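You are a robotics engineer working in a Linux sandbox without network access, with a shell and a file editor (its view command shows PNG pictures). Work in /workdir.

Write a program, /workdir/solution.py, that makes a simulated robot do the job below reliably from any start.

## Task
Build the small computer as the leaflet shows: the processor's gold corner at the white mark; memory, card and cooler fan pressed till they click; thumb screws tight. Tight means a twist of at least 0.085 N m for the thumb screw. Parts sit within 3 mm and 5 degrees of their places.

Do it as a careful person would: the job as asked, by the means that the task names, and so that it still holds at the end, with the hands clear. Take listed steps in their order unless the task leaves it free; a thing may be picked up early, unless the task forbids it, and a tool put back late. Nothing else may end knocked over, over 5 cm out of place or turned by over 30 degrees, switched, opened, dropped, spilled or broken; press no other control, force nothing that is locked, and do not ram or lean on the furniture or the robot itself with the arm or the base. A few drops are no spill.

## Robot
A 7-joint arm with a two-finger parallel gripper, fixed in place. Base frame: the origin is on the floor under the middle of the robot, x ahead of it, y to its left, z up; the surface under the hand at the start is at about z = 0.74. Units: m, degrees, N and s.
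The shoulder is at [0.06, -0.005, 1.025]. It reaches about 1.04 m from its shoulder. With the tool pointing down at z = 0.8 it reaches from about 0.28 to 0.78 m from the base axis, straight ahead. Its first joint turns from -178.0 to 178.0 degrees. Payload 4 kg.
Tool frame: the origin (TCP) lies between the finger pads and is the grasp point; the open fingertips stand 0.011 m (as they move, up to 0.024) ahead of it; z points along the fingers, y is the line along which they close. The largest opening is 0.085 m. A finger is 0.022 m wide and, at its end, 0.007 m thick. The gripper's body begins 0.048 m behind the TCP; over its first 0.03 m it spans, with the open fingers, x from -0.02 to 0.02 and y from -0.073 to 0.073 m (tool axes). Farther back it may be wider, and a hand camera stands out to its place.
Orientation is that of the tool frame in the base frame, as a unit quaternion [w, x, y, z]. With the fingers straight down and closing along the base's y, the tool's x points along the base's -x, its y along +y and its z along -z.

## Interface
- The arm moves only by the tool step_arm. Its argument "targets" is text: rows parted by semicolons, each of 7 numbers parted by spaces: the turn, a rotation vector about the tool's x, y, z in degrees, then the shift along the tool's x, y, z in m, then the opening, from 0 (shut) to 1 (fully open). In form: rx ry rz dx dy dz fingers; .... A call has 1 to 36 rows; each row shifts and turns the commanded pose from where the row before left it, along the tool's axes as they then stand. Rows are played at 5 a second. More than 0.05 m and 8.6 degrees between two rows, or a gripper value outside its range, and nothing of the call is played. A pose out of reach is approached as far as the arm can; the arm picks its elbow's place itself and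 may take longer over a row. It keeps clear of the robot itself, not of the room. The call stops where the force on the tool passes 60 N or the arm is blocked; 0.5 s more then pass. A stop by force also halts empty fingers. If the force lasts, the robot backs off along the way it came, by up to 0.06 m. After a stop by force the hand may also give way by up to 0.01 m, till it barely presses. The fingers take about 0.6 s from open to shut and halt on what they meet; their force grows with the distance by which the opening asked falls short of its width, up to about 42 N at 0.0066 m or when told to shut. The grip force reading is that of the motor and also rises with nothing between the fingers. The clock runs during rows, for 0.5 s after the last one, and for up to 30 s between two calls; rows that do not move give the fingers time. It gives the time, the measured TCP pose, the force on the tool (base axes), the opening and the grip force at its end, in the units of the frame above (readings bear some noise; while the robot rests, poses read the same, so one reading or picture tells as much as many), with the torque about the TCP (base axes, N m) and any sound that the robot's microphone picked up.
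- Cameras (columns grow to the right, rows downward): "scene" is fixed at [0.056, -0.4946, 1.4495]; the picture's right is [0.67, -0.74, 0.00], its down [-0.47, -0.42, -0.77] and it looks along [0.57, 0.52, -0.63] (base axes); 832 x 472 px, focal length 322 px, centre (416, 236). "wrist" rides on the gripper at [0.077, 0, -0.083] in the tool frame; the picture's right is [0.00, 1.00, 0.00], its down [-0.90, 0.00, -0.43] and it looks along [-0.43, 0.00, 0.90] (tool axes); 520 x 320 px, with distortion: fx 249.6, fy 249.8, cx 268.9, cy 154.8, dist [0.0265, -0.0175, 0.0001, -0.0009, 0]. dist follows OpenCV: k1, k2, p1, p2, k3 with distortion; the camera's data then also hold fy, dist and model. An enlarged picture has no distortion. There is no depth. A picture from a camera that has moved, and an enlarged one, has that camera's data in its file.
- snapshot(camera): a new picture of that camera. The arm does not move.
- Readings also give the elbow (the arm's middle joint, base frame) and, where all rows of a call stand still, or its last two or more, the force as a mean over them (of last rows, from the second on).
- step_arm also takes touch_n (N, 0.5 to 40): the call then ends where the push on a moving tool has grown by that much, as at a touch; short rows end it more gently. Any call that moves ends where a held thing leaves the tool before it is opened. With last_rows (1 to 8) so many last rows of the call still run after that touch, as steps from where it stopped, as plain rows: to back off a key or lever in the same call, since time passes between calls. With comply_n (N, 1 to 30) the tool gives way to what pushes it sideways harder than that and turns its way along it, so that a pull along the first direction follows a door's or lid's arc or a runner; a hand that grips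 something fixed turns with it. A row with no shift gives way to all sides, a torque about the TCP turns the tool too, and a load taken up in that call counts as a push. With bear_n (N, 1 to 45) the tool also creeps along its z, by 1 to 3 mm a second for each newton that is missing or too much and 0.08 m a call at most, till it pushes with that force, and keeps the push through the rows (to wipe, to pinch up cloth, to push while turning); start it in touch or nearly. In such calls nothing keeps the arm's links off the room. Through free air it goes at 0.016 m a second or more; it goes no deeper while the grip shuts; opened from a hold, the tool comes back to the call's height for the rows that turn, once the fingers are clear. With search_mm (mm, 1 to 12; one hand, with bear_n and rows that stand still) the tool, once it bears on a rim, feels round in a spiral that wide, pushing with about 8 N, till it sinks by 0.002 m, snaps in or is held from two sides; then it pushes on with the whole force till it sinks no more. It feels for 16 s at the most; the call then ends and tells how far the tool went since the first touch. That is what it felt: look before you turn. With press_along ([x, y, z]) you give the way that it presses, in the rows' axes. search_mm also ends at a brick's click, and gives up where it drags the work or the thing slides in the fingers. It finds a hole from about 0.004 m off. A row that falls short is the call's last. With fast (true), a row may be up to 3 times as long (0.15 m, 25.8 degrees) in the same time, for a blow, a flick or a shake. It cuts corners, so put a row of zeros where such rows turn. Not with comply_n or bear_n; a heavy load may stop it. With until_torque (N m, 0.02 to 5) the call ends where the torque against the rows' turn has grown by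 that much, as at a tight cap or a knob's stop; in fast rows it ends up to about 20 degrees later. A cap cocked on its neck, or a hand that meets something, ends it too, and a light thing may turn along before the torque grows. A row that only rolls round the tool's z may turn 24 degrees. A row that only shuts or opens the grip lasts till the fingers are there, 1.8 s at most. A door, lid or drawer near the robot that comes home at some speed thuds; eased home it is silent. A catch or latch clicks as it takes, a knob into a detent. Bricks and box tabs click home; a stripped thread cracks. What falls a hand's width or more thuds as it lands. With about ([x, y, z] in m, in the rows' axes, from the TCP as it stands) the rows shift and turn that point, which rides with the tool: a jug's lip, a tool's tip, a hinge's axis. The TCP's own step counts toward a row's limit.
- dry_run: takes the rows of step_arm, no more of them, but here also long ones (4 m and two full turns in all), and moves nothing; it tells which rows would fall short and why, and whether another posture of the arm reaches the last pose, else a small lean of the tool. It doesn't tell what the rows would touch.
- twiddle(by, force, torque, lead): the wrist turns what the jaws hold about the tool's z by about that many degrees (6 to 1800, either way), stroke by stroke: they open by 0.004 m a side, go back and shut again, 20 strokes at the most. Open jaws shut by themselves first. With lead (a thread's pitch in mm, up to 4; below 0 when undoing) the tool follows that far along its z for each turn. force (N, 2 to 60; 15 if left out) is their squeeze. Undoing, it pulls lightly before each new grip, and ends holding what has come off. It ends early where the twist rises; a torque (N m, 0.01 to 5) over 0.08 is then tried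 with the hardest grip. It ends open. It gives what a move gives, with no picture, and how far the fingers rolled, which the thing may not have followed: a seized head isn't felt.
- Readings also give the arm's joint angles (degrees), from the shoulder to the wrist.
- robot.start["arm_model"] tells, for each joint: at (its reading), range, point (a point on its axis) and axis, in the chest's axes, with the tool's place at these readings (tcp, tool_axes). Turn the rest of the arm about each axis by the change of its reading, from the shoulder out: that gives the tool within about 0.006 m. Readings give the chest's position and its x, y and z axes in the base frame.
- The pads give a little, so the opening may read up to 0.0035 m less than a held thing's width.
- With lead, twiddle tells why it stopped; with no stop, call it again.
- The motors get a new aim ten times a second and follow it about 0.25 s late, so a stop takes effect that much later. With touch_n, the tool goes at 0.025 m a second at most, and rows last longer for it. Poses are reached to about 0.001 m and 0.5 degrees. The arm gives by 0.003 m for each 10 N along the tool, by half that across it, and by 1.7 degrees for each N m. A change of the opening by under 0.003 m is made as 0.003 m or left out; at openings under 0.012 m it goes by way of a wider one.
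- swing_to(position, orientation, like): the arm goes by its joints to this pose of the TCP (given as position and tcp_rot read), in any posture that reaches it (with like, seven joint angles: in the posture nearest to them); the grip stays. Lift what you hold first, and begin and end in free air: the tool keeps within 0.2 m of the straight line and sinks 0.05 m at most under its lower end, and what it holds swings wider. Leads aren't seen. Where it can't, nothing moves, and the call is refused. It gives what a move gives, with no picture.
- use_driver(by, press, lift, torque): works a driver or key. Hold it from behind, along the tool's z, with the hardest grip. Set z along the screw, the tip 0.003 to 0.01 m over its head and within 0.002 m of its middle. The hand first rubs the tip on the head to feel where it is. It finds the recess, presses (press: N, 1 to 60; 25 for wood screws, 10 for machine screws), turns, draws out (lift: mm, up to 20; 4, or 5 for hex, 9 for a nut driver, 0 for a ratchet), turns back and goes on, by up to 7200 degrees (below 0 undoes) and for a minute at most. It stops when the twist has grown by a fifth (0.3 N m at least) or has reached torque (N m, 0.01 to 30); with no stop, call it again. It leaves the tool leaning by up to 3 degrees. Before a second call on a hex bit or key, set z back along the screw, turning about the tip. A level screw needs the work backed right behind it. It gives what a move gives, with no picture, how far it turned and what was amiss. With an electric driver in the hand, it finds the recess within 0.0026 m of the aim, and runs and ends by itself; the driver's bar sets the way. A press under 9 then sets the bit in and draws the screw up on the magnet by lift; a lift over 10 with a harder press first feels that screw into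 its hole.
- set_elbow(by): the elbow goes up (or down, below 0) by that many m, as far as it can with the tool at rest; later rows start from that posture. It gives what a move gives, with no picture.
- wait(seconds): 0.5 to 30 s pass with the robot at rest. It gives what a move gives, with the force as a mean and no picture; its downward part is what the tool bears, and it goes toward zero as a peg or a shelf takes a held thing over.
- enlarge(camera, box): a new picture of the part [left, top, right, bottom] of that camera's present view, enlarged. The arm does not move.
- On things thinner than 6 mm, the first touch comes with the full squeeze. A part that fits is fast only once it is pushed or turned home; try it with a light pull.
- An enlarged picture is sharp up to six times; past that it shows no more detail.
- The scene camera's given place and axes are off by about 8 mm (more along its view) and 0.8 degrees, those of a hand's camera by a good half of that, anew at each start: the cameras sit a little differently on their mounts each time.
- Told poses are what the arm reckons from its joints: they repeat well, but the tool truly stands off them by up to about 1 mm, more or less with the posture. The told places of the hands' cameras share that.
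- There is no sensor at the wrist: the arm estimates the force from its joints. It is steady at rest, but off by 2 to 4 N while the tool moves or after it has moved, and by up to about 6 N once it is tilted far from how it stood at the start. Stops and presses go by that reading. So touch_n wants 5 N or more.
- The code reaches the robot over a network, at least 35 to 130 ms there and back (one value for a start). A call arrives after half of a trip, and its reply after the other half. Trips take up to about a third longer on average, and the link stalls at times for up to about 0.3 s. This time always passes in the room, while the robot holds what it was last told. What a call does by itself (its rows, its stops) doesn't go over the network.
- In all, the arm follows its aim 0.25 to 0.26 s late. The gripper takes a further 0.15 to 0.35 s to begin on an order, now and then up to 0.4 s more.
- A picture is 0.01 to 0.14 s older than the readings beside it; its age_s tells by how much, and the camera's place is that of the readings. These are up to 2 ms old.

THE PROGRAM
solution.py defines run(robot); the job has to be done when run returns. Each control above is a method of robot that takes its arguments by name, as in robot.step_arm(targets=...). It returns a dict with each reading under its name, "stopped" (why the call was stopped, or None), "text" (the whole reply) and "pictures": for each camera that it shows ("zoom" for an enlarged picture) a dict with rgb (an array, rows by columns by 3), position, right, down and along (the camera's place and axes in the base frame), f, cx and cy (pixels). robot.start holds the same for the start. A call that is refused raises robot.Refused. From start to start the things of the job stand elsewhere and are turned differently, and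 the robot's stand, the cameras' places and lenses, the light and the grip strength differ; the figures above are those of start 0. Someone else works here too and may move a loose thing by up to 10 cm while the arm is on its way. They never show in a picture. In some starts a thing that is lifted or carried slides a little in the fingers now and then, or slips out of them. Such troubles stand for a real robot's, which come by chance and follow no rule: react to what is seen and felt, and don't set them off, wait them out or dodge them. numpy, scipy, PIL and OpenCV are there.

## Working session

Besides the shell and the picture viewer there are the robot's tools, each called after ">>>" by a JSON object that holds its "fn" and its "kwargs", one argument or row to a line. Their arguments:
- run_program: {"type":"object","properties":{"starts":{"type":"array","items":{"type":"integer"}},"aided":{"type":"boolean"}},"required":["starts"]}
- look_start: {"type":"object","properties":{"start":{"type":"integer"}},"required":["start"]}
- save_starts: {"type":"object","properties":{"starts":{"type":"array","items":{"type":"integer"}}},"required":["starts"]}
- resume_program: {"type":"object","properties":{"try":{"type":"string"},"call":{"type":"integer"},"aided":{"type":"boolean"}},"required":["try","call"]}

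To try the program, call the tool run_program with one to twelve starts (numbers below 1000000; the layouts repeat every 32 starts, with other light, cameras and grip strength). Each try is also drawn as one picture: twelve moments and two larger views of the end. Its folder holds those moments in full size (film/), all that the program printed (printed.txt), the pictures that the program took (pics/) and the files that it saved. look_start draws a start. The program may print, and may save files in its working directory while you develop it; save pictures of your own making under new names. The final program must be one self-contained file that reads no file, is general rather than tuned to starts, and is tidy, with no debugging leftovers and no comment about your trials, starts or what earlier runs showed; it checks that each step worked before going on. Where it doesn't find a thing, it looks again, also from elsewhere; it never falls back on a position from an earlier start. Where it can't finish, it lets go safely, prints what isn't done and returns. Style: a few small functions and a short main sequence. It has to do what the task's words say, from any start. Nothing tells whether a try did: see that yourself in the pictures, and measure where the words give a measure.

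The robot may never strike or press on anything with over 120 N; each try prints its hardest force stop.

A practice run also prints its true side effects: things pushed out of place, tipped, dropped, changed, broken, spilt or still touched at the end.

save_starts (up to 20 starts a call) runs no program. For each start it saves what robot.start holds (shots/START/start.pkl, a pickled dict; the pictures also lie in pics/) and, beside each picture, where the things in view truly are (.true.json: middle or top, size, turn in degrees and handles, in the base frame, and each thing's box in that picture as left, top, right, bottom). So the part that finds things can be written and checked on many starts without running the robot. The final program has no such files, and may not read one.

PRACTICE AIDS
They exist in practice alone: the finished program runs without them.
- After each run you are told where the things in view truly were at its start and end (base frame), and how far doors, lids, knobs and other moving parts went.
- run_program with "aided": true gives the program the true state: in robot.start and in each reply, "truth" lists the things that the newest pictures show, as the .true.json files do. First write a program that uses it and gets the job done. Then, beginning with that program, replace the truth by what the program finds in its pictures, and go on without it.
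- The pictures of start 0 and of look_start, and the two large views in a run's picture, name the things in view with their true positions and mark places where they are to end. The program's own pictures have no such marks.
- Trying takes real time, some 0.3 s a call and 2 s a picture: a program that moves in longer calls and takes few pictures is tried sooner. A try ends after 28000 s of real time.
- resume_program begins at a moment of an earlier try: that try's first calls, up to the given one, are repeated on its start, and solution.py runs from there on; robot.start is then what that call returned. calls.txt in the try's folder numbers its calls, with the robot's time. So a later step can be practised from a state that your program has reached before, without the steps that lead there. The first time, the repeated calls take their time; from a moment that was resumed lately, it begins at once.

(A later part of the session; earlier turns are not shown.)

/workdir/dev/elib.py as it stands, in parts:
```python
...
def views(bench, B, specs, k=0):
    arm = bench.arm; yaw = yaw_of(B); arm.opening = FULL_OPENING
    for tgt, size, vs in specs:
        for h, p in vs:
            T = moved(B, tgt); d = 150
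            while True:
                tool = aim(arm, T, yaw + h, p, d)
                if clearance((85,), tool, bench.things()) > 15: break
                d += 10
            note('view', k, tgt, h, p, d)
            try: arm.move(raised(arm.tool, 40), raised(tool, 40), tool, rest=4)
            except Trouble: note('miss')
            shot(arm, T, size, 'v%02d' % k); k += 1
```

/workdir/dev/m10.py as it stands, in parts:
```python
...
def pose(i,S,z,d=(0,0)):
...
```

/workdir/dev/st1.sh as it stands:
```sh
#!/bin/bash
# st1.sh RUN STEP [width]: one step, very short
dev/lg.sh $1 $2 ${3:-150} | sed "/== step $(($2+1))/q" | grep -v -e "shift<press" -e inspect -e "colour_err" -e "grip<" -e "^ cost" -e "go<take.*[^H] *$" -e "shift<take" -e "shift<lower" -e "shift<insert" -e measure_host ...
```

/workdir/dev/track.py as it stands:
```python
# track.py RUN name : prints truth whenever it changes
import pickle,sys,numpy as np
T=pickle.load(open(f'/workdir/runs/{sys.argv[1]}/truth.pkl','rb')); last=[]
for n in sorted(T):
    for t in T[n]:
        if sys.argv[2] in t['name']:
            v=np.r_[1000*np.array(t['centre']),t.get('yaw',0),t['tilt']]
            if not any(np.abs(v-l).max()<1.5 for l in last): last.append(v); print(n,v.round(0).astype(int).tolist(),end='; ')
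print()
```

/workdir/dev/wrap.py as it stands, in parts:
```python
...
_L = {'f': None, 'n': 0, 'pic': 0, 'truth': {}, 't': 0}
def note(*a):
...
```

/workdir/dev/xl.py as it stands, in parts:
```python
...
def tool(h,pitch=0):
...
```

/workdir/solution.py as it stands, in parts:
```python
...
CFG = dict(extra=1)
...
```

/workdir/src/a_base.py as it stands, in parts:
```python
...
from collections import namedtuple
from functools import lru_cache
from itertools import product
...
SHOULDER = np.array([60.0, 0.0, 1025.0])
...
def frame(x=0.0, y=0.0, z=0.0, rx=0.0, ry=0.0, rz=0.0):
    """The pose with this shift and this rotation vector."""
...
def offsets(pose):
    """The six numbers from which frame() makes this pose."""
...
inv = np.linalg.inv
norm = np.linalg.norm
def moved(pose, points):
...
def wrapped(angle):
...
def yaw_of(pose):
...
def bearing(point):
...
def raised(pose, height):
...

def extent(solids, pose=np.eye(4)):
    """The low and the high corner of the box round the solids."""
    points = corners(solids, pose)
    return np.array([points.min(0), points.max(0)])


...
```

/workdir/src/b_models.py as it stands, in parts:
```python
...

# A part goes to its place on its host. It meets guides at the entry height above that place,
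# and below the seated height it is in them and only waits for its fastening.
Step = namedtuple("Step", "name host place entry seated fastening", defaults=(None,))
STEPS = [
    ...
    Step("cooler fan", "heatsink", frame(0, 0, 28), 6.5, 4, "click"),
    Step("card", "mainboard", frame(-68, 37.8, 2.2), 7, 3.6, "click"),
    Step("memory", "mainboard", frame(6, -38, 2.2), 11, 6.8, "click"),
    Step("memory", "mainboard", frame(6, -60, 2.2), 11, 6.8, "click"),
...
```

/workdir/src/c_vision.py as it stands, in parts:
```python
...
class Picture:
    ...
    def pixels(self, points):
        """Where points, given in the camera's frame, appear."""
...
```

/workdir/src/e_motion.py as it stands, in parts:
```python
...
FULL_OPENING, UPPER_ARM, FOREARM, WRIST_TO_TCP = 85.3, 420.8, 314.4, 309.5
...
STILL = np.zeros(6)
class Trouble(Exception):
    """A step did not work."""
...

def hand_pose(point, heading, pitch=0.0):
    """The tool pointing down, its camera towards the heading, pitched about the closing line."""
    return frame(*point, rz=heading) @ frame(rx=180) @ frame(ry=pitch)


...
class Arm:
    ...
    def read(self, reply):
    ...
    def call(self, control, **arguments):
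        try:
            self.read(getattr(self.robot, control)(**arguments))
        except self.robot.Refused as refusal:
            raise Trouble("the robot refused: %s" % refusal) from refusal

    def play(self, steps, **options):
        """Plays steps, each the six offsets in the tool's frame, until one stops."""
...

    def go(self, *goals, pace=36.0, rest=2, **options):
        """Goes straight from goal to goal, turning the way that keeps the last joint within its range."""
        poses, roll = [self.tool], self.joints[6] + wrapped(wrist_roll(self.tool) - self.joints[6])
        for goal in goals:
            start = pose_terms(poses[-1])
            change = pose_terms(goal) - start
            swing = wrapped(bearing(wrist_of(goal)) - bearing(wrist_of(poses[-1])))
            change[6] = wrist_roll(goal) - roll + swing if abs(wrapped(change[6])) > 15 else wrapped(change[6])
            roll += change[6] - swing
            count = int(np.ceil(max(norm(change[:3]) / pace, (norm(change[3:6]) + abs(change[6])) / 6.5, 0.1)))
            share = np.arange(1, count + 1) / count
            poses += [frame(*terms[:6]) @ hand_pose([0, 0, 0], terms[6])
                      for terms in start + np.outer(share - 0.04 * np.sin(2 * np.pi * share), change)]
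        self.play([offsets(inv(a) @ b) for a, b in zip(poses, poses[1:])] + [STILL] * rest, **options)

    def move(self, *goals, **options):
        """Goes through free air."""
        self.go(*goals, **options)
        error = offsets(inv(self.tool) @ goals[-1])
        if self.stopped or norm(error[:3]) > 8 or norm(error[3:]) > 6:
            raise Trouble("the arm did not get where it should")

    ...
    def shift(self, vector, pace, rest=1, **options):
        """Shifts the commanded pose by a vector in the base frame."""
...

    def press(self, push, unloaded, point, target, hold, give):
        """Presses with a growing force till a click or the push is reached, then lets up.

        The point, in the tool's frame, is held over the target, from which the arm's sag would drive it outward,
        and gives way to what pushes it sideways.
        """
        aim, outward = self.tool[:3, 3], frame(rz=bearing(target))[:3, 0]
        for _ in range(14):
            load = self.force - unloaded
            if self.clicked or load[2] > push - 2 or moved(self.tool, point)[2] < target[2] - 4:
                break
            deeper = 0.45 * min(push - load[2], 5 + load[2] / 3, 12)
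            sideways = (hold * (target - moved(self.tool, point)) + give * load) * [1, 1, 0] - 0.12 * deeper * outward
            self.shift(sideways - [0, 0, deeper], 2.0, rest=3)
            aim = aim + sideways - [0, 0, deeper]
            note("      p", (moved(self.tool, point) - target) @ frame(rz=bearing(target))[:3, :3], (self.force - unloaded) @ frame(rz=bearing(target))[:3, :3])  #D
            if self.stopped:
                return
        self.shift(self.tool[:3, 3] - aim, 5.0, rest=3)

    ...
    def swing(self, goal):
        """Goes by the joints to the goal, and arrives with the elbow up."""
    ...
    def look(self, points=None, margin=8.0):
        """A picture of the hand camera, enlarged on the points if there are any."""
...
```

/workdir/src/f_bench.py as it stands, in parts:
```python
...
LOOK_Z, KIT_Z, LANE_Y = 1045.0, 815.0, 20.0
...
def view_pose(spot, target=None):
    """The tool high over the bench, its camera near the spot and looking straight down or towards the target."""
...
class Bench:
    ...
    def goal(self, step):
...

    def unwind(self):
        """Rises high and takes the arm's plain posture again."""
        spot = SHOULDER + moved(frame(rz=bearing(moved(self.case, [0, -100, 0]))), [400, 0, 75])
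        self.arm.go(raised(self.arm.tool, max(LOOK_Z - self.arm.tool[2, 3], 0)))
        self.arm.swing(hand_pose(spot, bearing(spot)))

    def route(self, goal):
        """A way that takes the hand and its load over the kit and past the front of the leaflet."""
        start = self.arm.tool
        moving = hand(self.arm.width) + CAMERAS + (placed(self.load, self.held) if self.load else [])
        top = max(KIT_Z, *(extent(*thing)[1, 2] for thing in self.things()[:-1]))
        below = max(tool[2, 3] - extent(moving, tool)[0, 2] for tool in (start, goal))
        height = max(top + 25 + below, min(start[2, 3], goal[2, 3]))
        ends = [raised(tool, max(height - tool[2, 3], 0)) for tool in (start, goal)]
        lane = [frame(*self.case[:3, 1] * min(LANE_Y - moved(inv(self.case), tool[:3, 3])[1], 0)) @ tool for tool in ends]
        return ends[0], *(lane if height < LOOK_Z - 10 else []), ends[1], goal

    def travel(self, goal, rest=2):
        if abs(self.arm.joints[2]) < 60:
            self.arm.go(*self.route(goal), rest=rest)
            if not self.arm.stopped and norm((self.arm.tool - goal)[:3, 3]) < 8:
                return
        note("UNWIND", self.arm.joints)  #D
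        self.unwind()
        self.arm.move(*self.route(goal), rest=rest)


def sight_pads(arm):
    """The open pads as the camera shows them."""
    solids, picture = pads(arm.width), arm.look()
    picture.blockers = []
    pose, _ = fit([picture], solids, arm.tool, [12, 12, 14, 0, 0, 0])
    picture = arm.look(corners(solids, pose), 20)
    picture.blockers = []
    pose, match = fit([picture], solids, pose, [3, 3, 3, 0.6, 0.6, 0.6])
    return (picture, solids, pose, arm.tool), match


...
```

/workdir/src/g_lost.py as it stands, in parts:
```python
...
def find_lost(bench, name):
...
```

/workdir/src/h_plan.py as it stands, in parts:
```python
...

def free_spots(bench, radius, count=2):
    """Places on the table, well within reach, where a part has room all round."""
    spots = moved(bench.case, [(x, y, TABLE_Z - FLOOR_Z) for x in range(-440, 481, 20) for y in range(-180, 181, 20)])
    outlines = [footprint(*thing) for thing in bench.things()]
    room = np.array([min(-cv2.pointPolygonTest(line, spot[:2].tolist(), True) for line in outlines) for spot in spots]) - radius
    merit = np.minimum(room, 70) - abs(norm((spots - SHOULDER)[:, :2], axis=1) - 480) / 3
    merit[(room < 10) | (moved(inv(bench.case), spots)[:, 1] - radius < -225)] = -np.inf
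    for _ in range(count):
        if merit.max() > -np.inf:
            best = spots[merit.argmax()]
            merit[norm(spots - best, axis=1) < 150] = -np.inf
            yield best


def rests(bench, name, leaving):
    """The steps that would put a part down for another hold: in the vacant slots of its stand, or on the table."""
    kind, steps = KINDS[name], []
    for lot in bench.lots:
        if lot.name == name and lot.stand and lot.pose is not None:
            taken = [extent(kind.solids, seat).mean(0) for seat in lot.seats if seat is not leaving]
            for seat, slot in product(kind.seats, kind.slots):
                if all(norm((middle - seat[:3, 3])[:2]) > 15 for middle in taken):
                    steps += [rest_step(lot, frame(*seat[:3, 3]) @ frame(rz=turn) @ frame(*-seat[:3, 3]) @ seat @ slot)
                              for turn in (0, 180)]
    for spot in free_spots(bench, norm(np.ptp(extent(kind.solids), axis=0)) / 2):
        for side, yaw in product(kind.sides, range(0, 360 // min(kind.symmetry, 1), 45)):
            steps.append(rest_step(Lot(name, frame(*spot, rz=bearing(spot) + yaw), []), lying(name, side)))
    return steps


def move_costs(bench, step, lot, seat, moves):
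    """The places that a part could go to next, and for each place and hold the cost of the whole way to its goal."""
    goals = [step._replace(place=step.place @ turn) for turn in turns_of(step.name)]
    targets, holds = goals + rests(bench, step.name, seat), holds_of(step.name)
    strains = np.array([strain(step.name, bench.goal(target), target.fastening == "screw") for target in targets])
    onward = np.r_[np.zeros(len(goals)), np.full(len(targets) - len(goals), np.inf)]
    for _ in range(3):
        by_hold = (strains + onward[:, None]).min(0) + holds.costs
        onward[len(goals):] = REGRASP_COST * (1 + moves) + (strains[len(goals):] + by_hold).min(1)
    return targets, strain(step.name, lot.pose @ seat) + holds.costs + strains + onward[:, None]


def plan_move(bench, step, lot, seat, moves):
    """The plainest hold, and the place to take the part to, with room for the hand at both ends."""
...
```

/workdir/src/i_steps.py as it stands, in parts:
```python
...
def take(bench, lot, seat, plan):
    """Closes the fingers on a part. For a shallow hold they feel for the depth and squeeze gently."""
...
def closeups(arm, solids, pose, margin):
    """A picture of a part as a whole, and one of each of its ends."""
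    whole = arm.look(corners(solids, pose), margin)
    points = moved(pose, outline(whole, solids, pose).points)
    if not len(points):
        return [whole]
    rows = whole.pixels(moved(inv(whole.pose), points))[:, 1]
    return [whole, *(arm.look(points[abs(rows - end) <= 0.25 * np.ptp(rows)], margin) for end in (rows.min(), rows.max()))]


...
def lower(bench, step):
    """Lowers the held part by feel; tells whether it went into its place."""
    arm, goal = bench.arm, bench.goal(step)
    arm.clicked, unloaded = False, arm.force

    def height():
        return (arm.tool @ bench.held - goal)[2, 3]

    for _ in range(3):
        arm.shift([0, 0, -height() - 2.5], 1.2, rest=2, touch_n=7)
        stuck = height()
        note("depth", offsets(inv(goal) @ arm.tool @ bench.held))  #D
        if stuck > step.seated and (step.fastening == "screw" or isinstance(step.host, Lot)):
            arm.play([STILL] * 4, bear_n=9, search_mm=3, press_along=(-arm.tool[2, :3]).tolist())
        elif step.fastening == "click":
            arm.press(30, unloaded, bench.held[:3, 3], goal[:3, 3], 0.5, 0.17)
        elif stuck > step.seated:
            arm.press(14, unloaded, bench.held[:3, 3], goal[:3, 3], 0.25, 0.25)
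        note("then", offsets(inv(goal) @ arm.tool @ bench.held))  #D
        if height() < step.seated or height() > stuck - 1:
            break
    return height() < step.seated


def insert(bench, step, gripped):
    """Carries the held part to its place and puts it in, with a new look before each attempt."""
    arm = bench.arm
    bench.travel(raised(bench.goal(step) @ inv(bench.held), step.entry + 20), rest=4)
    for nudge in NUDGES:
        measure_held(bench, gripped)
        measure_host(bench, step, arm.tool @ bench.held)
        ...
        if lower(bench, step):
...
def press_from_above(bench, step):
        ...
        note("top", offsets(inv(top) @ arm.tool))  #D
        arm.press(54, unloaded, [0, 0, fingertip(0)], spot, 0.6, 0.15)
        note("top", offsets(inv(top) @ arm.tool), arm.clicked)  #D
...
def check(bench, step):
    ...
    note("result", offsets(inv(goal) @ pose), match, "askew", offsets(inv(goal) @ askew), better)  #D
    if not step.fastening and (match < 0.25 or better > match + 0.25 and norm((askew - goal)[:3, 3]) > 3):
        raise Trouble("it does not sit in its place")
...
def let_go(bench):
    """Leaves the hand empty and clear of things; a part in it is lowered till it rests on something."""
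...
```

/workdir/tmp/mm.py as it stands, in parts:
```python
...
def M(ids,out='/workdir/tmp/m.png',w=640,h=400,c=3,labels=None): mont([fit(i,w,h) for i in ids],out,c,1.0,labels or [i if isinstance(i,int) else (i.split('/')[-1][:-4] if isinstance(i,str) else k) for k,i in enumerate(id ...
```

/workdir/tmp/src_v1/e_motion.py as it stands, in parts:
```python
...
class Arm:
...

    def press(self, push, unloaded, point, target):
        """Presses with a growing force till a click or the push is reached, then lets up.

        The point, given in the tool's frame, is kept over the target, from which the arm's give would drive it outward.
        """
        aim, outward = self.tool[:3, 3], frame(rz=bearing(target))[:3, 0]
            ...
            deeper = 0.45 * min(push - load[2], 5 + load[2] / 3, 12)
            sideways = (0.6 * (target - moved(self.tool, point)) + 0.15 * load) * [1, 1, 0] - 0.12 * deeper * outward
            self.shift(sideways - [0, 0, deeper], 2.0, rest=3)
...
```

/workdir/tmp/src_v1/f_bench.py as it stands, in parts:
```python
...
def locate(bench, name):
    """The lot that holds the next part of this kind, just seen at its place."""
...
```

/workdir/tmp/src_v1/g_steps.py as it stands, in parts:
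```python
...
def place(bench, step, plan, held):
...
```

```bash
cd /workdir && for r in 024_start{0,3,6,8,9,10,11,12,13} 025_start{3,4,6,7,10,11,12,13}; do echo -n "$r: "; sed -n '/== step 6/,/== step 7/p' runs/$r/log.txt | grep -E "^(depth|then|result)" | sed -e 's/askew.*//' -e 's/  */ /g' | awk '{gsub(/[\[\]]/," "); printf "%s(%.1f %.1f %.1f) ", substr($1,1,1), $2,$3,$4}' | cut -c1-190; echo; done;  dev/st1.sh 025_start7 6 | sed -n 5,22p
```

```text
024_start0: d(-0.2 0.9 1.2) t(-0.1 1.1 1.2) r(-0.0 0.1 0.0) 

024_start3: d(0.2 0.6 1.7) t(0.3 0.8 2.0) r(0.1 0.5 0.0) 

024_start6: d(-0.2 -0.6 1.3) t(-0.6 -0.4 1.3) r(-0.9 0.1 -0.0) 

024_start8: d(0.3 0.4 1.0) t(0.5 0.3 1.1) r(-0.2 0.2 0.0) 

024_start9: d(-0.1 0.9 1.5) t(-0.4 0.8 1.3) r(-0.0 0.4 0.0) 

024_start10: d(-0.3 0.9 1.2) t(0.1 0.0 1.1) r(-0.3 0.5 0.0) 

024_start11: 
024_start12: d(-0.2 0.9 1.4) t(-0.3 0.7 1.5) r(-0.1 0.3 0.0) 

024_start13: d(0.1 0.3 1.1) t(0.5 0.8 0.3) r(-0.0 0.3 0.0) 

025_start3: d(0.5 -0.2 8.5) t(-0.1 1.6 6.7) d(-0.1 1.8 6.7) t(-0.1 0.3 6.8) d(-0.3 0.4 6.4) t(0.3 -1.2 6.7) d(0.4 0.4 6.6) t(0.4 -0.9 6.7) d(-0.2 0.1 6.5) t(-0.3 -0.8 6.5) d(-0.7 1.7 6.3) t(0.2 0.7 6.4)

025_start4: d(-0.4 0.1 6.2) t(0.8 1.3 5.8) d(-0.1 0.4 3.4) t(0.3 -0.1 3.6) 

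025_start6: d(-0.7 0.5 1.0) t(-0.5 0.7 1.1) r(-0.3 0.2 -0.0) 

025_start7: d(-0.4 -0.2 8.1) t(0.4 2.7 5.7) d(0.5 2.4 5.7) t(0.8 -0.6 5.9) d(0.2 0.8 5.6) t(0.2 -1.1 5.8) d(0.5 0.1 5.7) t(0.4 -0.7 5.5) d(-1.0 0.9 5.5) t(-0.3 -1.1 5.8) d(-0.1 2.2 5.4) t(-0.2 -1.6 5.7)

025_start10: d(-0.2 0.2 0.9) t(-0.3 0.7 1.0) r(-0.1 0.2 -0.0) 

025_start11: d(-0.3 0.2 1.2) t(-0.0 0.6 1.2) r(-0.1 0.5 0.0) 

025_start12: d(0.2 0.5 1.7) t(0.1 0.8 1.6) r(-0.1 0.3 0.0) 

025_start13: d(0.1 0.6 1.1) t(0.4 1.3 -0.2) r(-0.1 0.3 -0.0) 

held [ 0.24 0.12 0 -0.2 0 -0.17] 0.73
depth [-0.38 -0.23 8.12 0.23 0.27 -0.08]
 p [-0.2 0.34 8.12] [-0.35 0.69 3.96]
 p [-0.16 0.3 8.12] [-0.74 1.07 8.16]
 p [-0.04 0.38 8.12] [-0.61 0.66 11.74]
 p [1.1 0.25 7.02] [-0.11 0.41 16.07]
 p [1.3 0.07 6.93] [-1.19 0.41 21.54]
 p [ 3.04 -0.22 6.05] [ 0.03 0.72 25.33]
 p [ 3.27 -0.53 5.87] [ 1.34 0.73 27. ]
 p [ 3.41 -0.31 5.77] [ 4.27 0 27.36]
 p [ 3.43 -0.24 5.68] [ 6.43 -0.25 27.97]
 p [ 3.33 -0.52 5.39] [ 6.16 -0.13 29.28]
then [0.37 2.68 5.72 0.04 0.1 0.02]
depth [0.49 2.43 5.72 0.14 0.06 0.02]
 p [ 1.97 -0.7 5.93] [1.28 0.93 4.54]
 p [ 1.93 -0.68 5.83] [1.22 0.49 8.59]
 p [ 1.73 -0.42 5.74] [ 1.99 0.43 11.97]
 p [ 1.76 -0.36 5.65] [ 0.02 0.33 17.7 ]
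```

```bash
cd /workdir && for s in 3 7 4; do python dev/track.py 025_start$s "network card" | cut -c1-700; done; sed -n '/== step 6/,/^depth/p' runs/025_start7/log.txt | grep "fit#" | cut -c1-110; sed -n '/== step 6/,/^depth/p' runs/025_start7/log.txt | tail -2 | cut -c1-80; cat tmp/mm.py
```

```text
1 [373, 144, 769, -33, 2]; 257 [373, 144, 794, -33, 2]; 258 [373, 498, 809, -45, 2]; 263 [374, 497, 792, -45, 2]; 267 [373, 496, 790, -45, 2]; 271 [374, 497, 790, -45, 4]; 276 [374, 497, 789, -45, 6]; 287 [372, 496, 808, -45, 6]; 292 [374, 497, 794, -45, 6]; 302 [372, 495, 790, -45, 6]; 303 [372, 494, 810, -45, 6]; 309 [374, 496, 792, -45, 7]; 330 [372, 497, 793, -45, 6]; 336 [372, 497, 790, -45, 6]; 344 [372, 496, 810, -45, 6]; 370 [372, 495, 793, -46, 7]; 382 [372, 143, 795, -33, 7]; 387 [372, 142, 780, -33, 6]; 394 [372, 143, 778, -33, 7]; 395 [370, 143, 771, -33, 6]; 396 [369, 141, 769, -33, 4]; 410 [369, 141, 769, -33, 2]; 411 [370, 140, 794, -33, 2]; 412 [374, 498, 811, -45, 0]; 417 [3
1 [426, 150, 769, -43, 2]; 246 [425, 151, 793, -43, 2]; 247 [446, 498, 811, -46, 0]; 252 [445, 497, 794, -45, 0]; 256 [445, 496, 792, -45, 2]; 257 [445, 498, 792, -45, 2]; 258 [443, 496, 792, -45, 2]; 259 [444, 497, 790, -45, 2]; 265 [445, 498, 789, -45, 5]; 270 [445, 497, 789, -45, 7]; 276 [444, 496, 789, -45, 5]; 281 [444, 495, 810, -45, 6]; 286 [444, 496, 794, -45, 6]; 296 [443, 495, 790, -45, 7]; 297 [442, 496, 810, -45, 7]; 383 [423, 149, 797, -43, 7]; 388 [425, 150, 780, -43, 7]; 395 [425, 150, 771, -43, 7]; 396 [423, 148, 769, -43, 4]; 413 [423, 148, 769, -43, 2]; 414 [424, 148, 794, -43, 2]; 415 [444, 497, 813, -45, 0]; 422 [445, 498, 785, -45, 0]; 428 [445, 497, 785, -45, 2]; 430 [4
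1 [475, 127, 769, -70, 2]; 236 [476, 128, 794, -70, 2]; 237 [445, 497, 806, -45, 4]; 242 [444, 497, 793, -45, 4]; 246 [444, 497, 789, -45, 4]; 255 [445, 497, 789, -45, 6]; 256 [445, 497, 810, -45, 6]; 261 [444, 497, 796, -45, 7]; 277 [446, 494, 788, -46, 9]; 278 [449, 491, 786, -43, 18]; 
   fit#98 inspect d [-1.04 -0.67 -0.    0.   -0.   -0.02] m 0.75 cpu 0.1
   fit#99 inspect d [-4.27  1.74 -0.    0.   -0.    0.05] m 0.41 cpu 0.1
   fit#100 approach d [ 0.71  0.69  0.26 -0.    0.    0.02] m 0.62 cpu 0.1
   fit#101 measure_held d [ 0.02  0.24  0.    0.   -0.2  -0.17] m 0.73 cpu 0.3
   fit#102 measure_held d [-0.04  0.61  4.47  0.   -0.01 -0.08] m 0.76 cpu 0.3
   fit#103 measure_held d [-0.04  0.83  4.26  0.46 -0.01 -0.06] m 0.78 cpu 0.3
   fit#104 measure_host d [ 0.46  0.34 -0.53  0.   -0.    0.08] m 0.62 cpu 0.4
  c259 754s shift<lower<insert 13 {'touch_n': 7} [438.9 500.4 827. ] F [-2.4, 0.
depth [-0.38 -0.23  8.12  0.23  0.27 -0.08]
import sys; sys.path.insert(0,'/workdir/tmp')
from mont import *
def fit(im,w,h):
    if isinstance(im,int): im=cv2.imread(f'/workdir/tmp/v{im:02d}.png')
    if isinstance(im,str): im=cv2.imread(im)
    s=min(w/im.shape[1],h/im.shape[0]); return cv2.resize(im,None,fx=s,fy=s,interpolation=cv2.INTER_AREA if s<1 else cv2.INTER_CUBIC)
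def M(ids,out='/workdir/tmp/m.png',w=640,h=400,c=3,labels=None): mont([fit(i,w,h) for i in ids],out,c,1.0,labels or [i if isinstance(i,int) else (i.split('/')[-1][:-4] if isinstance(i,str) else k) for k,i in enumerate(ids)])
```

```bash
cd /workdir && cat dev/fp.py | cut -c1-200 | head -20; python - <<'EOF'
exec(open('/workdir/tmp/mm.py').read())
import cv2
a=cv2.imread('/workdir/runs/025_start7/fits/101.jpg'); b=cv2.imread('/workdir/runs/025_start7/fits/104.jpg'); print(a.shape,b.shape)
M([a[:,:520],a[:,1040:1560],a[:,520:1040],b],c=2,w=700,h=430)
EOF
```

```text
# load saved fits
import pickle,re,glob,sys,os
exec(open('/workdir/dev/mt.py').read().replace("V=pickle.load","V=0 and pickle.load").replace("+pickle.load(open('/workdir/runs/007_start15/views.pkl','rb'))",""))
for f in ('a_base','b_models','c_vision','d_detect'): exec(open(f'/workdir/src/{f}.py').read())
np.set_printoptions(suppress=True,linewidth=200,precision=2)
class F: pass
def loadfit(run,k):
    pk,S,pose,spread,around,q,m=pickle.load(open(f'/workdir/runs/{run}/fits/{k:03d}.pkl','rb'))
    un=lambda S:[Solid(*s) for s in S]
    P=[]
    for k1 in (pk if isinstance(pk,list) else [pk]):
        p=Picture.__new__(Picture); p.__dict__.update(k1); p.rgb=p.rgb.astype(np.float32); p.blockers=[(un(S),w) for S,w in p.blockers]; P.append(p)
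    f=F(); f.pics,f.pic,f.solids,f.pose,f.spread,f.around,f.q,f.m,f.run,f.k=P,P[0],un(S),pose,spread,[(un(S),w) for S,w in around],q,m,run,k
    return f
def listfits(run,who=None,kind=None):
    out=[];cur=None
    for l in open(f'/workdir/runs/{run}/log.txt'):
        m=re.match(r'== step (\d+) (.*) after',l)
        if m: cur=m.group(2)
        m=re.match(r' *fit#(\d+) (\w+)',l)
(320, 1560, 3) (320, 520, 3)
```

View /workdir/tmp/m.png

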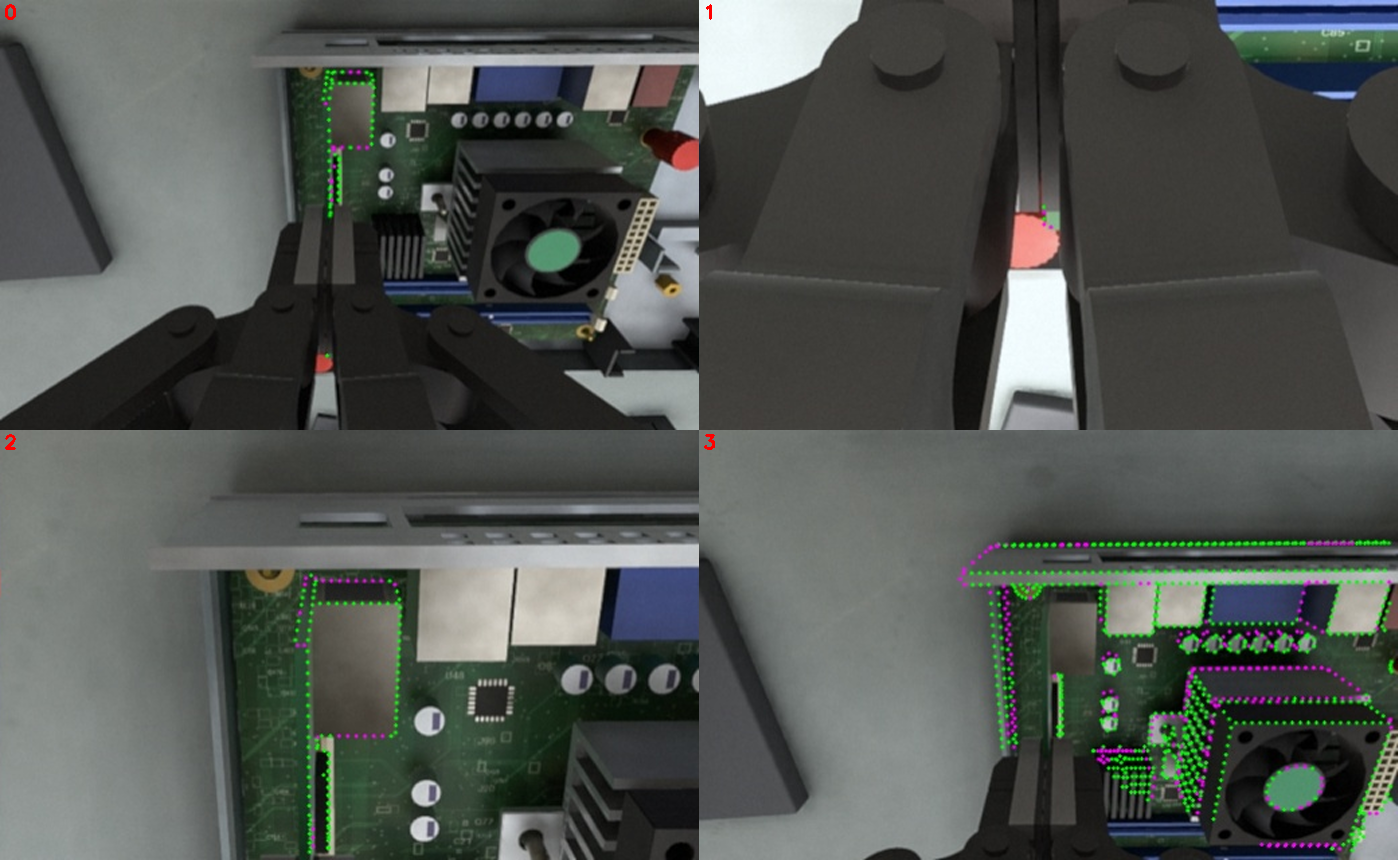

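```bash
cd /workdir && grep -E "^  c(39[89]|40[0-9]) |TROUBLE.*406" runs/025_start4/log.txt | sed -e 's/mean force.*//' -e 's/ M \[[^]]*\]//' -e 's/joints allow.*//' -e 's/j3,7.*\]//'| cut -c1-150; awk '/== step/{s=$0} /TROUBLE.*406/{print s}' runs/025_start4/log.txt; grep -B6 "TROUBLE.*406" runs/025_start4/log.txt | grep -e fit -e plan | cut -c1-150; for s in 4:213 12:153 12:524 7:638; do grep -E "^  c(${s#*:}|$((${s#*:}-1))|$((${s#*:}-2))) " runs/025_start${s%:*}/log.txt | sed -e 's/ F \[[^]]*\]//;s/ M \[[^]]*\]//;s/j3,7 [^]]*\]//' | cut -c1-130; done; cat dev/elib.py | head -0; grep -h "^result" runs/025_*/log.txt | sed -e 's/[][]/ /g' | awk '{d=$16-$8; printf "%.2f/%.2f/%.1f ", $8, d, $12}' | cut -c1-1800
```

```text
  c401 979s go<travel<inspect 22  [ 622.5  283.3 1045.8] F [-0.1, -1.7, -2.6] w 85.3 g 0.0   
  c403 984s go<travel<approach 17  [707.1 271.5 845.1] F [-0.2, -1.5, -3.1] w 85.3 g 0.0   
  c405 985s go<move<take 3  [706.6 271.8 835.3] F [-0.9, 0.4, -2.3] w 68.4 g 0.1   
  c406 988s go<take<move_part 13 {'touch_n': 8} [707.3 271.3 798.4] F [0.0, -2.4, -1.9] w 68.4 g 0.4  STOP stopped in row 11: the force on the tool ch
TROUBLE Trouble('the fingers met something') call 406
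  c407 989s grip<let_go<install 3  [706.3 271.7 797.7] F [-2.5, -2.0, -3.4] w 73.4 g 0.1   
  c408 991s shift<let_go<install 7  [706.1 272.1 838.3] F [0.1, -2.4, -4.8] w 73.1 g 0.1   
  c409 995s go<travel<inspect 14  [ 622.4  282.3 1044. ] F [1.4, -0.5, -3.7] w 85.3 g 0.1   
== step 9 power unit after call 400 cpu 71
   plan case hold [ -0.   -10.    38.17] [ 0.  0. -1.] lean 0 0 [56. 24. 68.] cpu 0.4
   fit#122 approach d [ 0.49  0.14  0.23  0.    0.   -0.08] m 0.87 cpu 0.2
  c211 682s grip<take<move_part 3  [155.3 556.4 765.9] w 50.0 g 45.8   mean force: [1.74, -2.21, -1.7] | joints allow a turn about
  c212 685s shift<take<move_part 8  [155.9 556.5 790.8] w 50.0 g 45.3   joints allow a turn about the tool's z of: [240.0, -190.0]
  c213 686s go<travel<insert 21  [154.8 555.7 865.7] w 22.0 g 2.4  STOP stopped in row 4: the held thing left the tool; the comman
  c151 588s grip<take<move_part 3  [227.9 377.8 778.7] w 30.3 g 21.1   mean force: [0.25, 0.37, 1.61] | joints allow a turn about 
  c152 590s shift<take<move_part 8  [227.6 377.6 802.9] w 30.3 g 20.9   joints allow a turn about the tool's z of: [310.0, -150.0]
  c153 592s go<travel<insert 16  [346.3 453.5 865.7] w 28.9 g 0.0  STOP stopped in row 7: the held thing left the tool; the comman
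  c522 1369s grip<take<move_part 3  [703.2 147.9 827.2] w 9.6 g 35.7   mean force: [1.2, -0.01, 0.16] | joints allow a turn about 
  c523 1371s shift<take<move_part 8  [703.1 147.9 852.3] w 9.6 g 35.6   joints allow a turn about the tool's z of: [220.0, -170.0]
  c524 1374s go<travel<insert 20  [565.6 319.4 921.5] w 0.0 g 26.0  STOP stopped in row 10: the held thing left the tool; the comm
  c636 1348s grip<take<move_part 3  [ 95.7 584.8 786.9] w 42.1 g 43.1   mean force: [-1.51, 1.5, 0.0] | joints allow a turn about 
  c637 1350s shift<take<move_part 8  [ 96.1 585.  811.6] w 42.1 g 43.2   joints allow a turn about the tool's z of: [290.0, -120.0
  c638 1352s go<travel<insert 32  [107.1 578.6 886.5] w 0.0 g 22.5  STOP stopped in row 5: the held thing left the tool; the comma
0.69/-0.14/0.5 0.78/0.03/-0.3 0.75/0.00/-0.1 0.81/0.07/-0.2 0.86/0.01/0.5 0.72/-0.06/4.8 0.66/0.00/-0.2 0.86/0.09/-0.4 0.87/0.07/-0.4 0.91/0.03/-0.2 0.79/0.01/-0.8 0.90/0.01/-0.4 0.76/0.00/9.5 0.74/0.09/15.8 0.67/0.01/0.5 0.80/0.00/-0.2 0.76/0.05/-0.3 0.81/0.03/-0.2 0.88/0.02/0.5 0.72/-0.08/0.8 0.65/0.07/-1.7 0.74/0.06/-0.6 0.89/0.04/-0.4 0.81/0.09/-0.8 0.90/0.04/-0.4 0.83/0.01/-0.6 0.93/0.06/-0.9 0.59/0.08/6.5 0.63/0.15/5.8 0.67/0.01/0.3 0.79/0.01/-0.7 0.80/0.00/0.5 0.70/0.19/-1.4 0.56/-0.05/0.6 0.65/0.09/-1.1 0.78/0.01/3.9 0.69/0.24/-0.6 0.83/0.09/-0.4 0.91/0.01/0.2 0.77/0.00/-0.9 0.94/-0.31/-1.0 0.48/0.23/10.2 0.67/0.01/0.3 0.77/-0.01/-0.1 0.85/-0.01/0.8 0.80/0.04/-0.1 0.83/0.05/0.7 0.67/0.03/-0.2 0.73/-0.01/1.8 0.71/-0.25/4.5 0.89/0.02/-0.4 0.82/0.07/-0.5 0.84/0.01/-0.6 0.79/0.02/-0.5 0.89/0.07/-0.3 0.74/0.05/4.5 0.80/-0.06/5.7 0.61/0.00/0.3 0.74/0.03/-0.2 0.79/0.04/1.3 0.78/0.04/-0.1 0.85/0.01/0.3 0.69/-0.18/2.9 0.70/0.01/3.2 0.85/0.06/-0.5 0.76/0.02/-0.6 0.75/0.13/-1.2 0.83/0.06/-0.6 0.77/0.03/-1.3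 0.94/0.01/0.2 0.60/0.07/8.0 0.65/-0.20/10.6 0.70/0.00/0.4 0.72/0.03/0.2 0.79/0.01/0.4 0.78/0.07/-0.4 0.89/0.01/0.2 0.92/0.03/-0.6 0.80/-0.04/2.2 0.85/0.08/-0.5 0.93/0.01/-0.0 0.78/-0.03/-0.9 0.92/0.05/-0.6 0.61/0.15/4.2 0.55/-0.11/8.3 0.61/0.01/-0.1 0.75/-0.01/-1.0 0.76/0.02/1.5 0.79/0.04/0.3 0.82/0.05/0.7 0.65/0.06/-0.6 0.61/0.02/2.1 0.49/0.09/-1.1 0.81/-0.02/-0.3 0.84/0.02/-0.2 0.81/-0.06/-1.1 0.79/0.01/-0.9 0.92/0.00/0.1 0.42/0.13/10.8 0.48/0.08/9.1 0.64/0.02/0.2 0.69/0.07/0.4 0.68/0.02/0.4 0.76/0.12/-0.4 0.87/0.00/0.2 0.67/-0.08/4.4 0.63/-0.10/8.6 0.71/0.19/-0.3 0.89/0.03/-0.4 0.78/0.08/-0.8 0.92/0.05/-0.5 
```

```bash
cd /workdir && python dev/track.py 025_start4 power | cut -c1-200; grep -h "search_mm" runs/02[45]*/log.txt | sed -e 's/.*STOP//' -e 's/mean force.*//' -e 's/[0-9.-]\+/N/g' | sort | uniq -c | cut -c1-420 | head -5; python - <<'EOF'
def sub(path, old, new, count=1):
    s = open(path).read(); assert old in s, (path, old[:60]); open(path, 'w').write(s.replace(old, new, count))
E='src/e_motion.py'
sub(E,'''    def go(self, *goals, pace=36.0, rest=2, **options):
        """Goes straight from goal to goal, turning the way that keeps the last joint within its range."""
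''','''    def path(self, goals, pace=36.0):
        """The poses on the way from goal to goal, turning so that the last joint stays within its range."""
''')
sub(E,'''        self.play([offsets(inv(a) @ b) for a, b in zip(poses, poses[1:])] + [STILL] * rest, **options)
''','''        return poses

    def go(self, *goals, pace=36.0, rest=2, **options):
        poses = self.path(goals, pace)
        self.play([offsets(inv(a) @ b) for a, b in zip(poses, poses[1:])] + [STILL] * rest, **options)
''')
sub(E,"def press(self, push, unloaded, point, target, hold, give):","def press(self, push, unloaded, point, target):")
sub(E,"(hold * (target - moved(self.tool, point)) + give * load)","(0.6 * (target - moved(self.tool, point)) + 0.15 * load)")
sub(E,'''        The point, in the tool's frame, is held over the target, from which the arm's sag would drive it outward,
        and gives way to what pushes it sideways.
''','''        The point, given in the tool's frame, is kept over the target, from which the arm's give would drive it outward.
''')
F='src/f_bench.py'
sub(F,"for tool in (start, goal))\n        height","for tool in self.arm.path([goal]))\n        height")
s=open(F).read(); a,b=s.index("    def unwind("),s.index("    def route(")
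s=s[:a]+'''    def unwind(self):
        """Rises high and takes the arm's plain posture again, if the arm finds a way there."""
        spot = SHOULDER + moved(frame(rz=bearing(moved(self.case, [0, -100, 0]))), [400, 0, 75])
        self.arm.go(raised(self.arm.tool, max(LOOK_Z - self.arm.tool[2, 3], 0)))
        with suppress(Refusal):
            self.arm.swing(hand_pose(spot, bearing(spot)))

'''+s[b:]
a,b=s.index("    def travel("),s.index("def sight_pads")
s=s[:a]+'''    def travel(self, goal, rest=2):
        """Goes to the goal, and once more by way of the plain posture if the arm falls short or winds itself up."""
        arm = self.arm
        arm.go(*self.route(goal), rest=rest)
        if not arm.is_at(goal) or abs(arm.joints[2]) > 75 and not self.load:
            note("UNWIND", arm.joints)  #D
            self.unwind()
            arm.move(*self.route(goal), rest=rest)


'''+s[b:]
open(F,'w').write(s)
sub('src/a_base.py',"from functools","from contextlib import suppress\nfrom functools")
sub(E,'''def hand_pose(''','''class Refusal(Trouble):
    """The robot does not take an order."""


def hand_pose(''')
sub(E,'raise Trouble("the robot refused: %s" % refusal)','raise Refusal("the robot refused: %s" % refusal)')
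sub(E,'''    def move(self, *goals, **options):
        """Goes through free air."""
        self.go(*goals, **options)
        error = offsets(inv(self.tool) @ goals[-1])
        if self.stopped or norm(error[:3]) > 8 or norm(error[3:]) > 6:
''','''    def is_at(self, goal):
        error = offsets(inv(self.tool) @ goal)
        return not self.stopped and norm(error[:3]) < 8 and norm(error[3:]) < 6

    def move(self, *goals, **options):
        """Goes through free air."""
        self.go(*goals, **options)
        if not self.is_at(goals[-1]):
''')
H='src/h_plan.py'
sub(H,"def free_spots(bench, radius, count=2):","def free_spots(bench, radius, near, count=2):")
sub(H,"- 480) / 3\n","- 480) / 3 - norm(spots - near, axis=1) / 15\n")
sub(H,"def rests(bench, name, leaving):","def rests(bench, name, origin, leaving):")
sub(H,"axis=0)) / 2):","axis=0)) / 2, origin.pose[:3, 3]):")
sub(H,"range(0, 360 // min(kind.symmetry, 1), 45)","range(0, 360, 45)")
sub(H,"rests(bench, step.name, seat)","rests(bench, step.name, lot, seat)")
I='src/i_steps.py'
s=open(I).read(); a,b=s.index("    for _ in range(3):\n        arm.shift([0, 0, -height()"),s.index("def insert(")
s=s[:a]+'''    arm.shift([0, 0, -height() - 2.5], 1.2, rest=2, touch_n=7)
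    note("depth", offsets(inv(goal) @ arm.tool @ bench.held))  #D
    if height() > step.seated + step.snug:
        arm.play([STILL] * 4, bear_n=10, search_mm=3, press_along=(-arm.tool[2, :3]).tolist())
        note("searched", offsets(inv(goal) @ arm.tool @ bench.held), arm.stopped)  #D
    if step.fastening == "click" and height() < step.seated + step.snug:
        arm.press(30, unloaded, bench.held[:3, 3], goal[:3, 3])
        note("then", offsets(inv(goal) @ arm.tool @ bench.held))  #D
    return height() < step.seated


'''+s[b:]
s=s.replace("spot, 0.6, 0.15)","spot)").replace("better > match + 0.25","better > match + 0.3")
s=s.replace('''    return [whole, *(arm.look(points[abs(rows - end) <= 0.25 * np.ptp(rows)], margin) for end in (rows.min(), rows.max()))]''',
'''    return [whole, *(arm.look(points[abs(rows - end) <= 0.25 * np.ptp(ends)], margin) for end in ends)]''')
s=s.replace("    rows = whole.pixels(moved(inv(whole.pose), points))[:, 1]\n","    rows = whole.pixels(moved(inv(whole.pose), points))[:, 1]\n    ends = np.sort(rows)[[len(rows) // 12, -1 - len(rows) // 12]]\n")
open(I,'w').write(s)
B='src/b_models.py'
sub(B,'''# A part goes to its place on its host. It meets guides at the entry height above that place,
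# and below the seated height it is in them and only waits for its fastening.
Step = namedtuple("Step", "name host place entry seated fastening", defaults=(None,))''',
'''# A part goes to its place on its host. It meets guides at the entry height above that place. Below the seated
# height it only waits for its fastening; for the snug length before that, it goes on only under a push.
Step = namedtuple("Step", "name host place entry seated fastening snug", defaults=(None, 0))''')
sub(B,'11, 6.8, "click")','11, 6.8, "click", 3.7)',2)
sub(B,'frame(-68, 37.8, 2.2)','frame(-68, 38.2, 2.2)')
EOF
cat > dev/e7.py <<'EOF'
# practice drops: pick each part, let it go on the way, take the search pictures, leave it lying
_inst7 = install
_rng = None
def drop_on_way(bench, goal):
    arm = bench.arm; poses = arm.path(bench.route(goal)); n = len(poses)
    k = int(_rng.integers(0, n - 1)) if _rng.random() < 0.8 else 0
    rows = [offsets(inv(a) @ b) for a, b in zip(poses, poses[1:])]
    tilt = np.r_[0, 0, 0, 0, _rng.normal() * 4, 0]
    if k: arm.play(rows[:k - 1] + [rows[k - 1] + tilt * (abs(tilt[4]) + norm(rows[k - 1][3:]) < 8)])
    arm.opening = min(arm.width + 14, FULL_OPENING); arm.play(rows[k:k + 4] + [STILL] * 2)
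    note('   dropped at row', k, 'of', n)
def install(bench, step):
    global _rng
    arm = bench.arm
    if _rng is None: _rng = np.random.default_rng(int(arm.lens['f'] * 1000) + CFG.get('seed', 0)); _L['real'] = _rng.choice(CFG['real'])
    if _L['k'] == 0 and CFG.get('views'):
        lot = locate(bench, 'mainboard'); B = lot.pose @ lot.seats[0]; yaw = wrapped(bearing(B[:3, 3]) - yaw_of(B))
        views(bench, B, [([-68, 13, 8], 12, [(90, 25), (0, 0), (180, 0)]), ([-68, 59, 8], 12, [(90, 25), (0, 0), (180, 0)])])
        bench.travel(view_pose(B[:3, 3]))
    if _L['k'] < _L['real']:
        if step.name == 'thumb screw': _L['k'] += 1; return
        try: return _inst7(bench, step)
        except (Trouble, SystemError): _L['real'] = 0; bench.lost = None; bench.built.append((step.name, [], inv(bench.case) @ bench.goal(step))); return
    _L['name'] = step.name; note('== step', _L['k'], step.name, 'after call', _L['n']); _L['k'] += 1
    try:
        lot = locate(bench, step.name); seat = min(lot.seats, key=lambda seat: norm((lot.pose @ seat)[:3, 3] - SHOULDER))
        plan = plan_move(bench, step, lot, seat, 5); take(bench, lot, seat, plan)
        drop_on_way(bench, raised(bench.goal(plan.step) @ plan.hold, 60))
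    except Slipped: pass
    except Trouble as t: note('TROUBLE', repr(t))
    if bench.load:
        bench.lost, bench.load = arm.tool @ bench.held, []
        try: let_go(bench); find_lost(bench, step.name)
        except (SystemError, Trouble): pass
    bench.lost = None; bench.built.append((step.name, [], inv(bench.case) @ bench.goal(step)))
EOF
sed -i 's/clearance((85,), tool, bench.things())/clearance((85,), tool, [s for t in bench.things() for s in placed(*t)])/; s/try: arm.move(raised(arm.tool, 40), raised(tool, 40), tool, rest=4)/try: bench.travel(tool, rest=4)/' dev/elib.py
sed -i 's/def extent(solids, pose=np.eye(4)):/def extent(solids, pose=np.eye(4)):/' src/a_base.py
./build.sh 'dict(extra=1, real=(0,1,6,9), views=1)' "dev/elib.py dev/e7.py"
```

```text
1 [713, 279, 761, -45, 0]; 405 [670, 210, 761, -44, 0]; 440 [670, 211, 786, -44, 0]; 441 [605, 303, 801, -45, 0]; 446 [604, 302, 784, -45, 0]; 450 [604, 303, 769, -45, 0]; 
      2  stopped in row N: it sank and bears again, or is held from two sides; the commanded pose is now the measured one 
```

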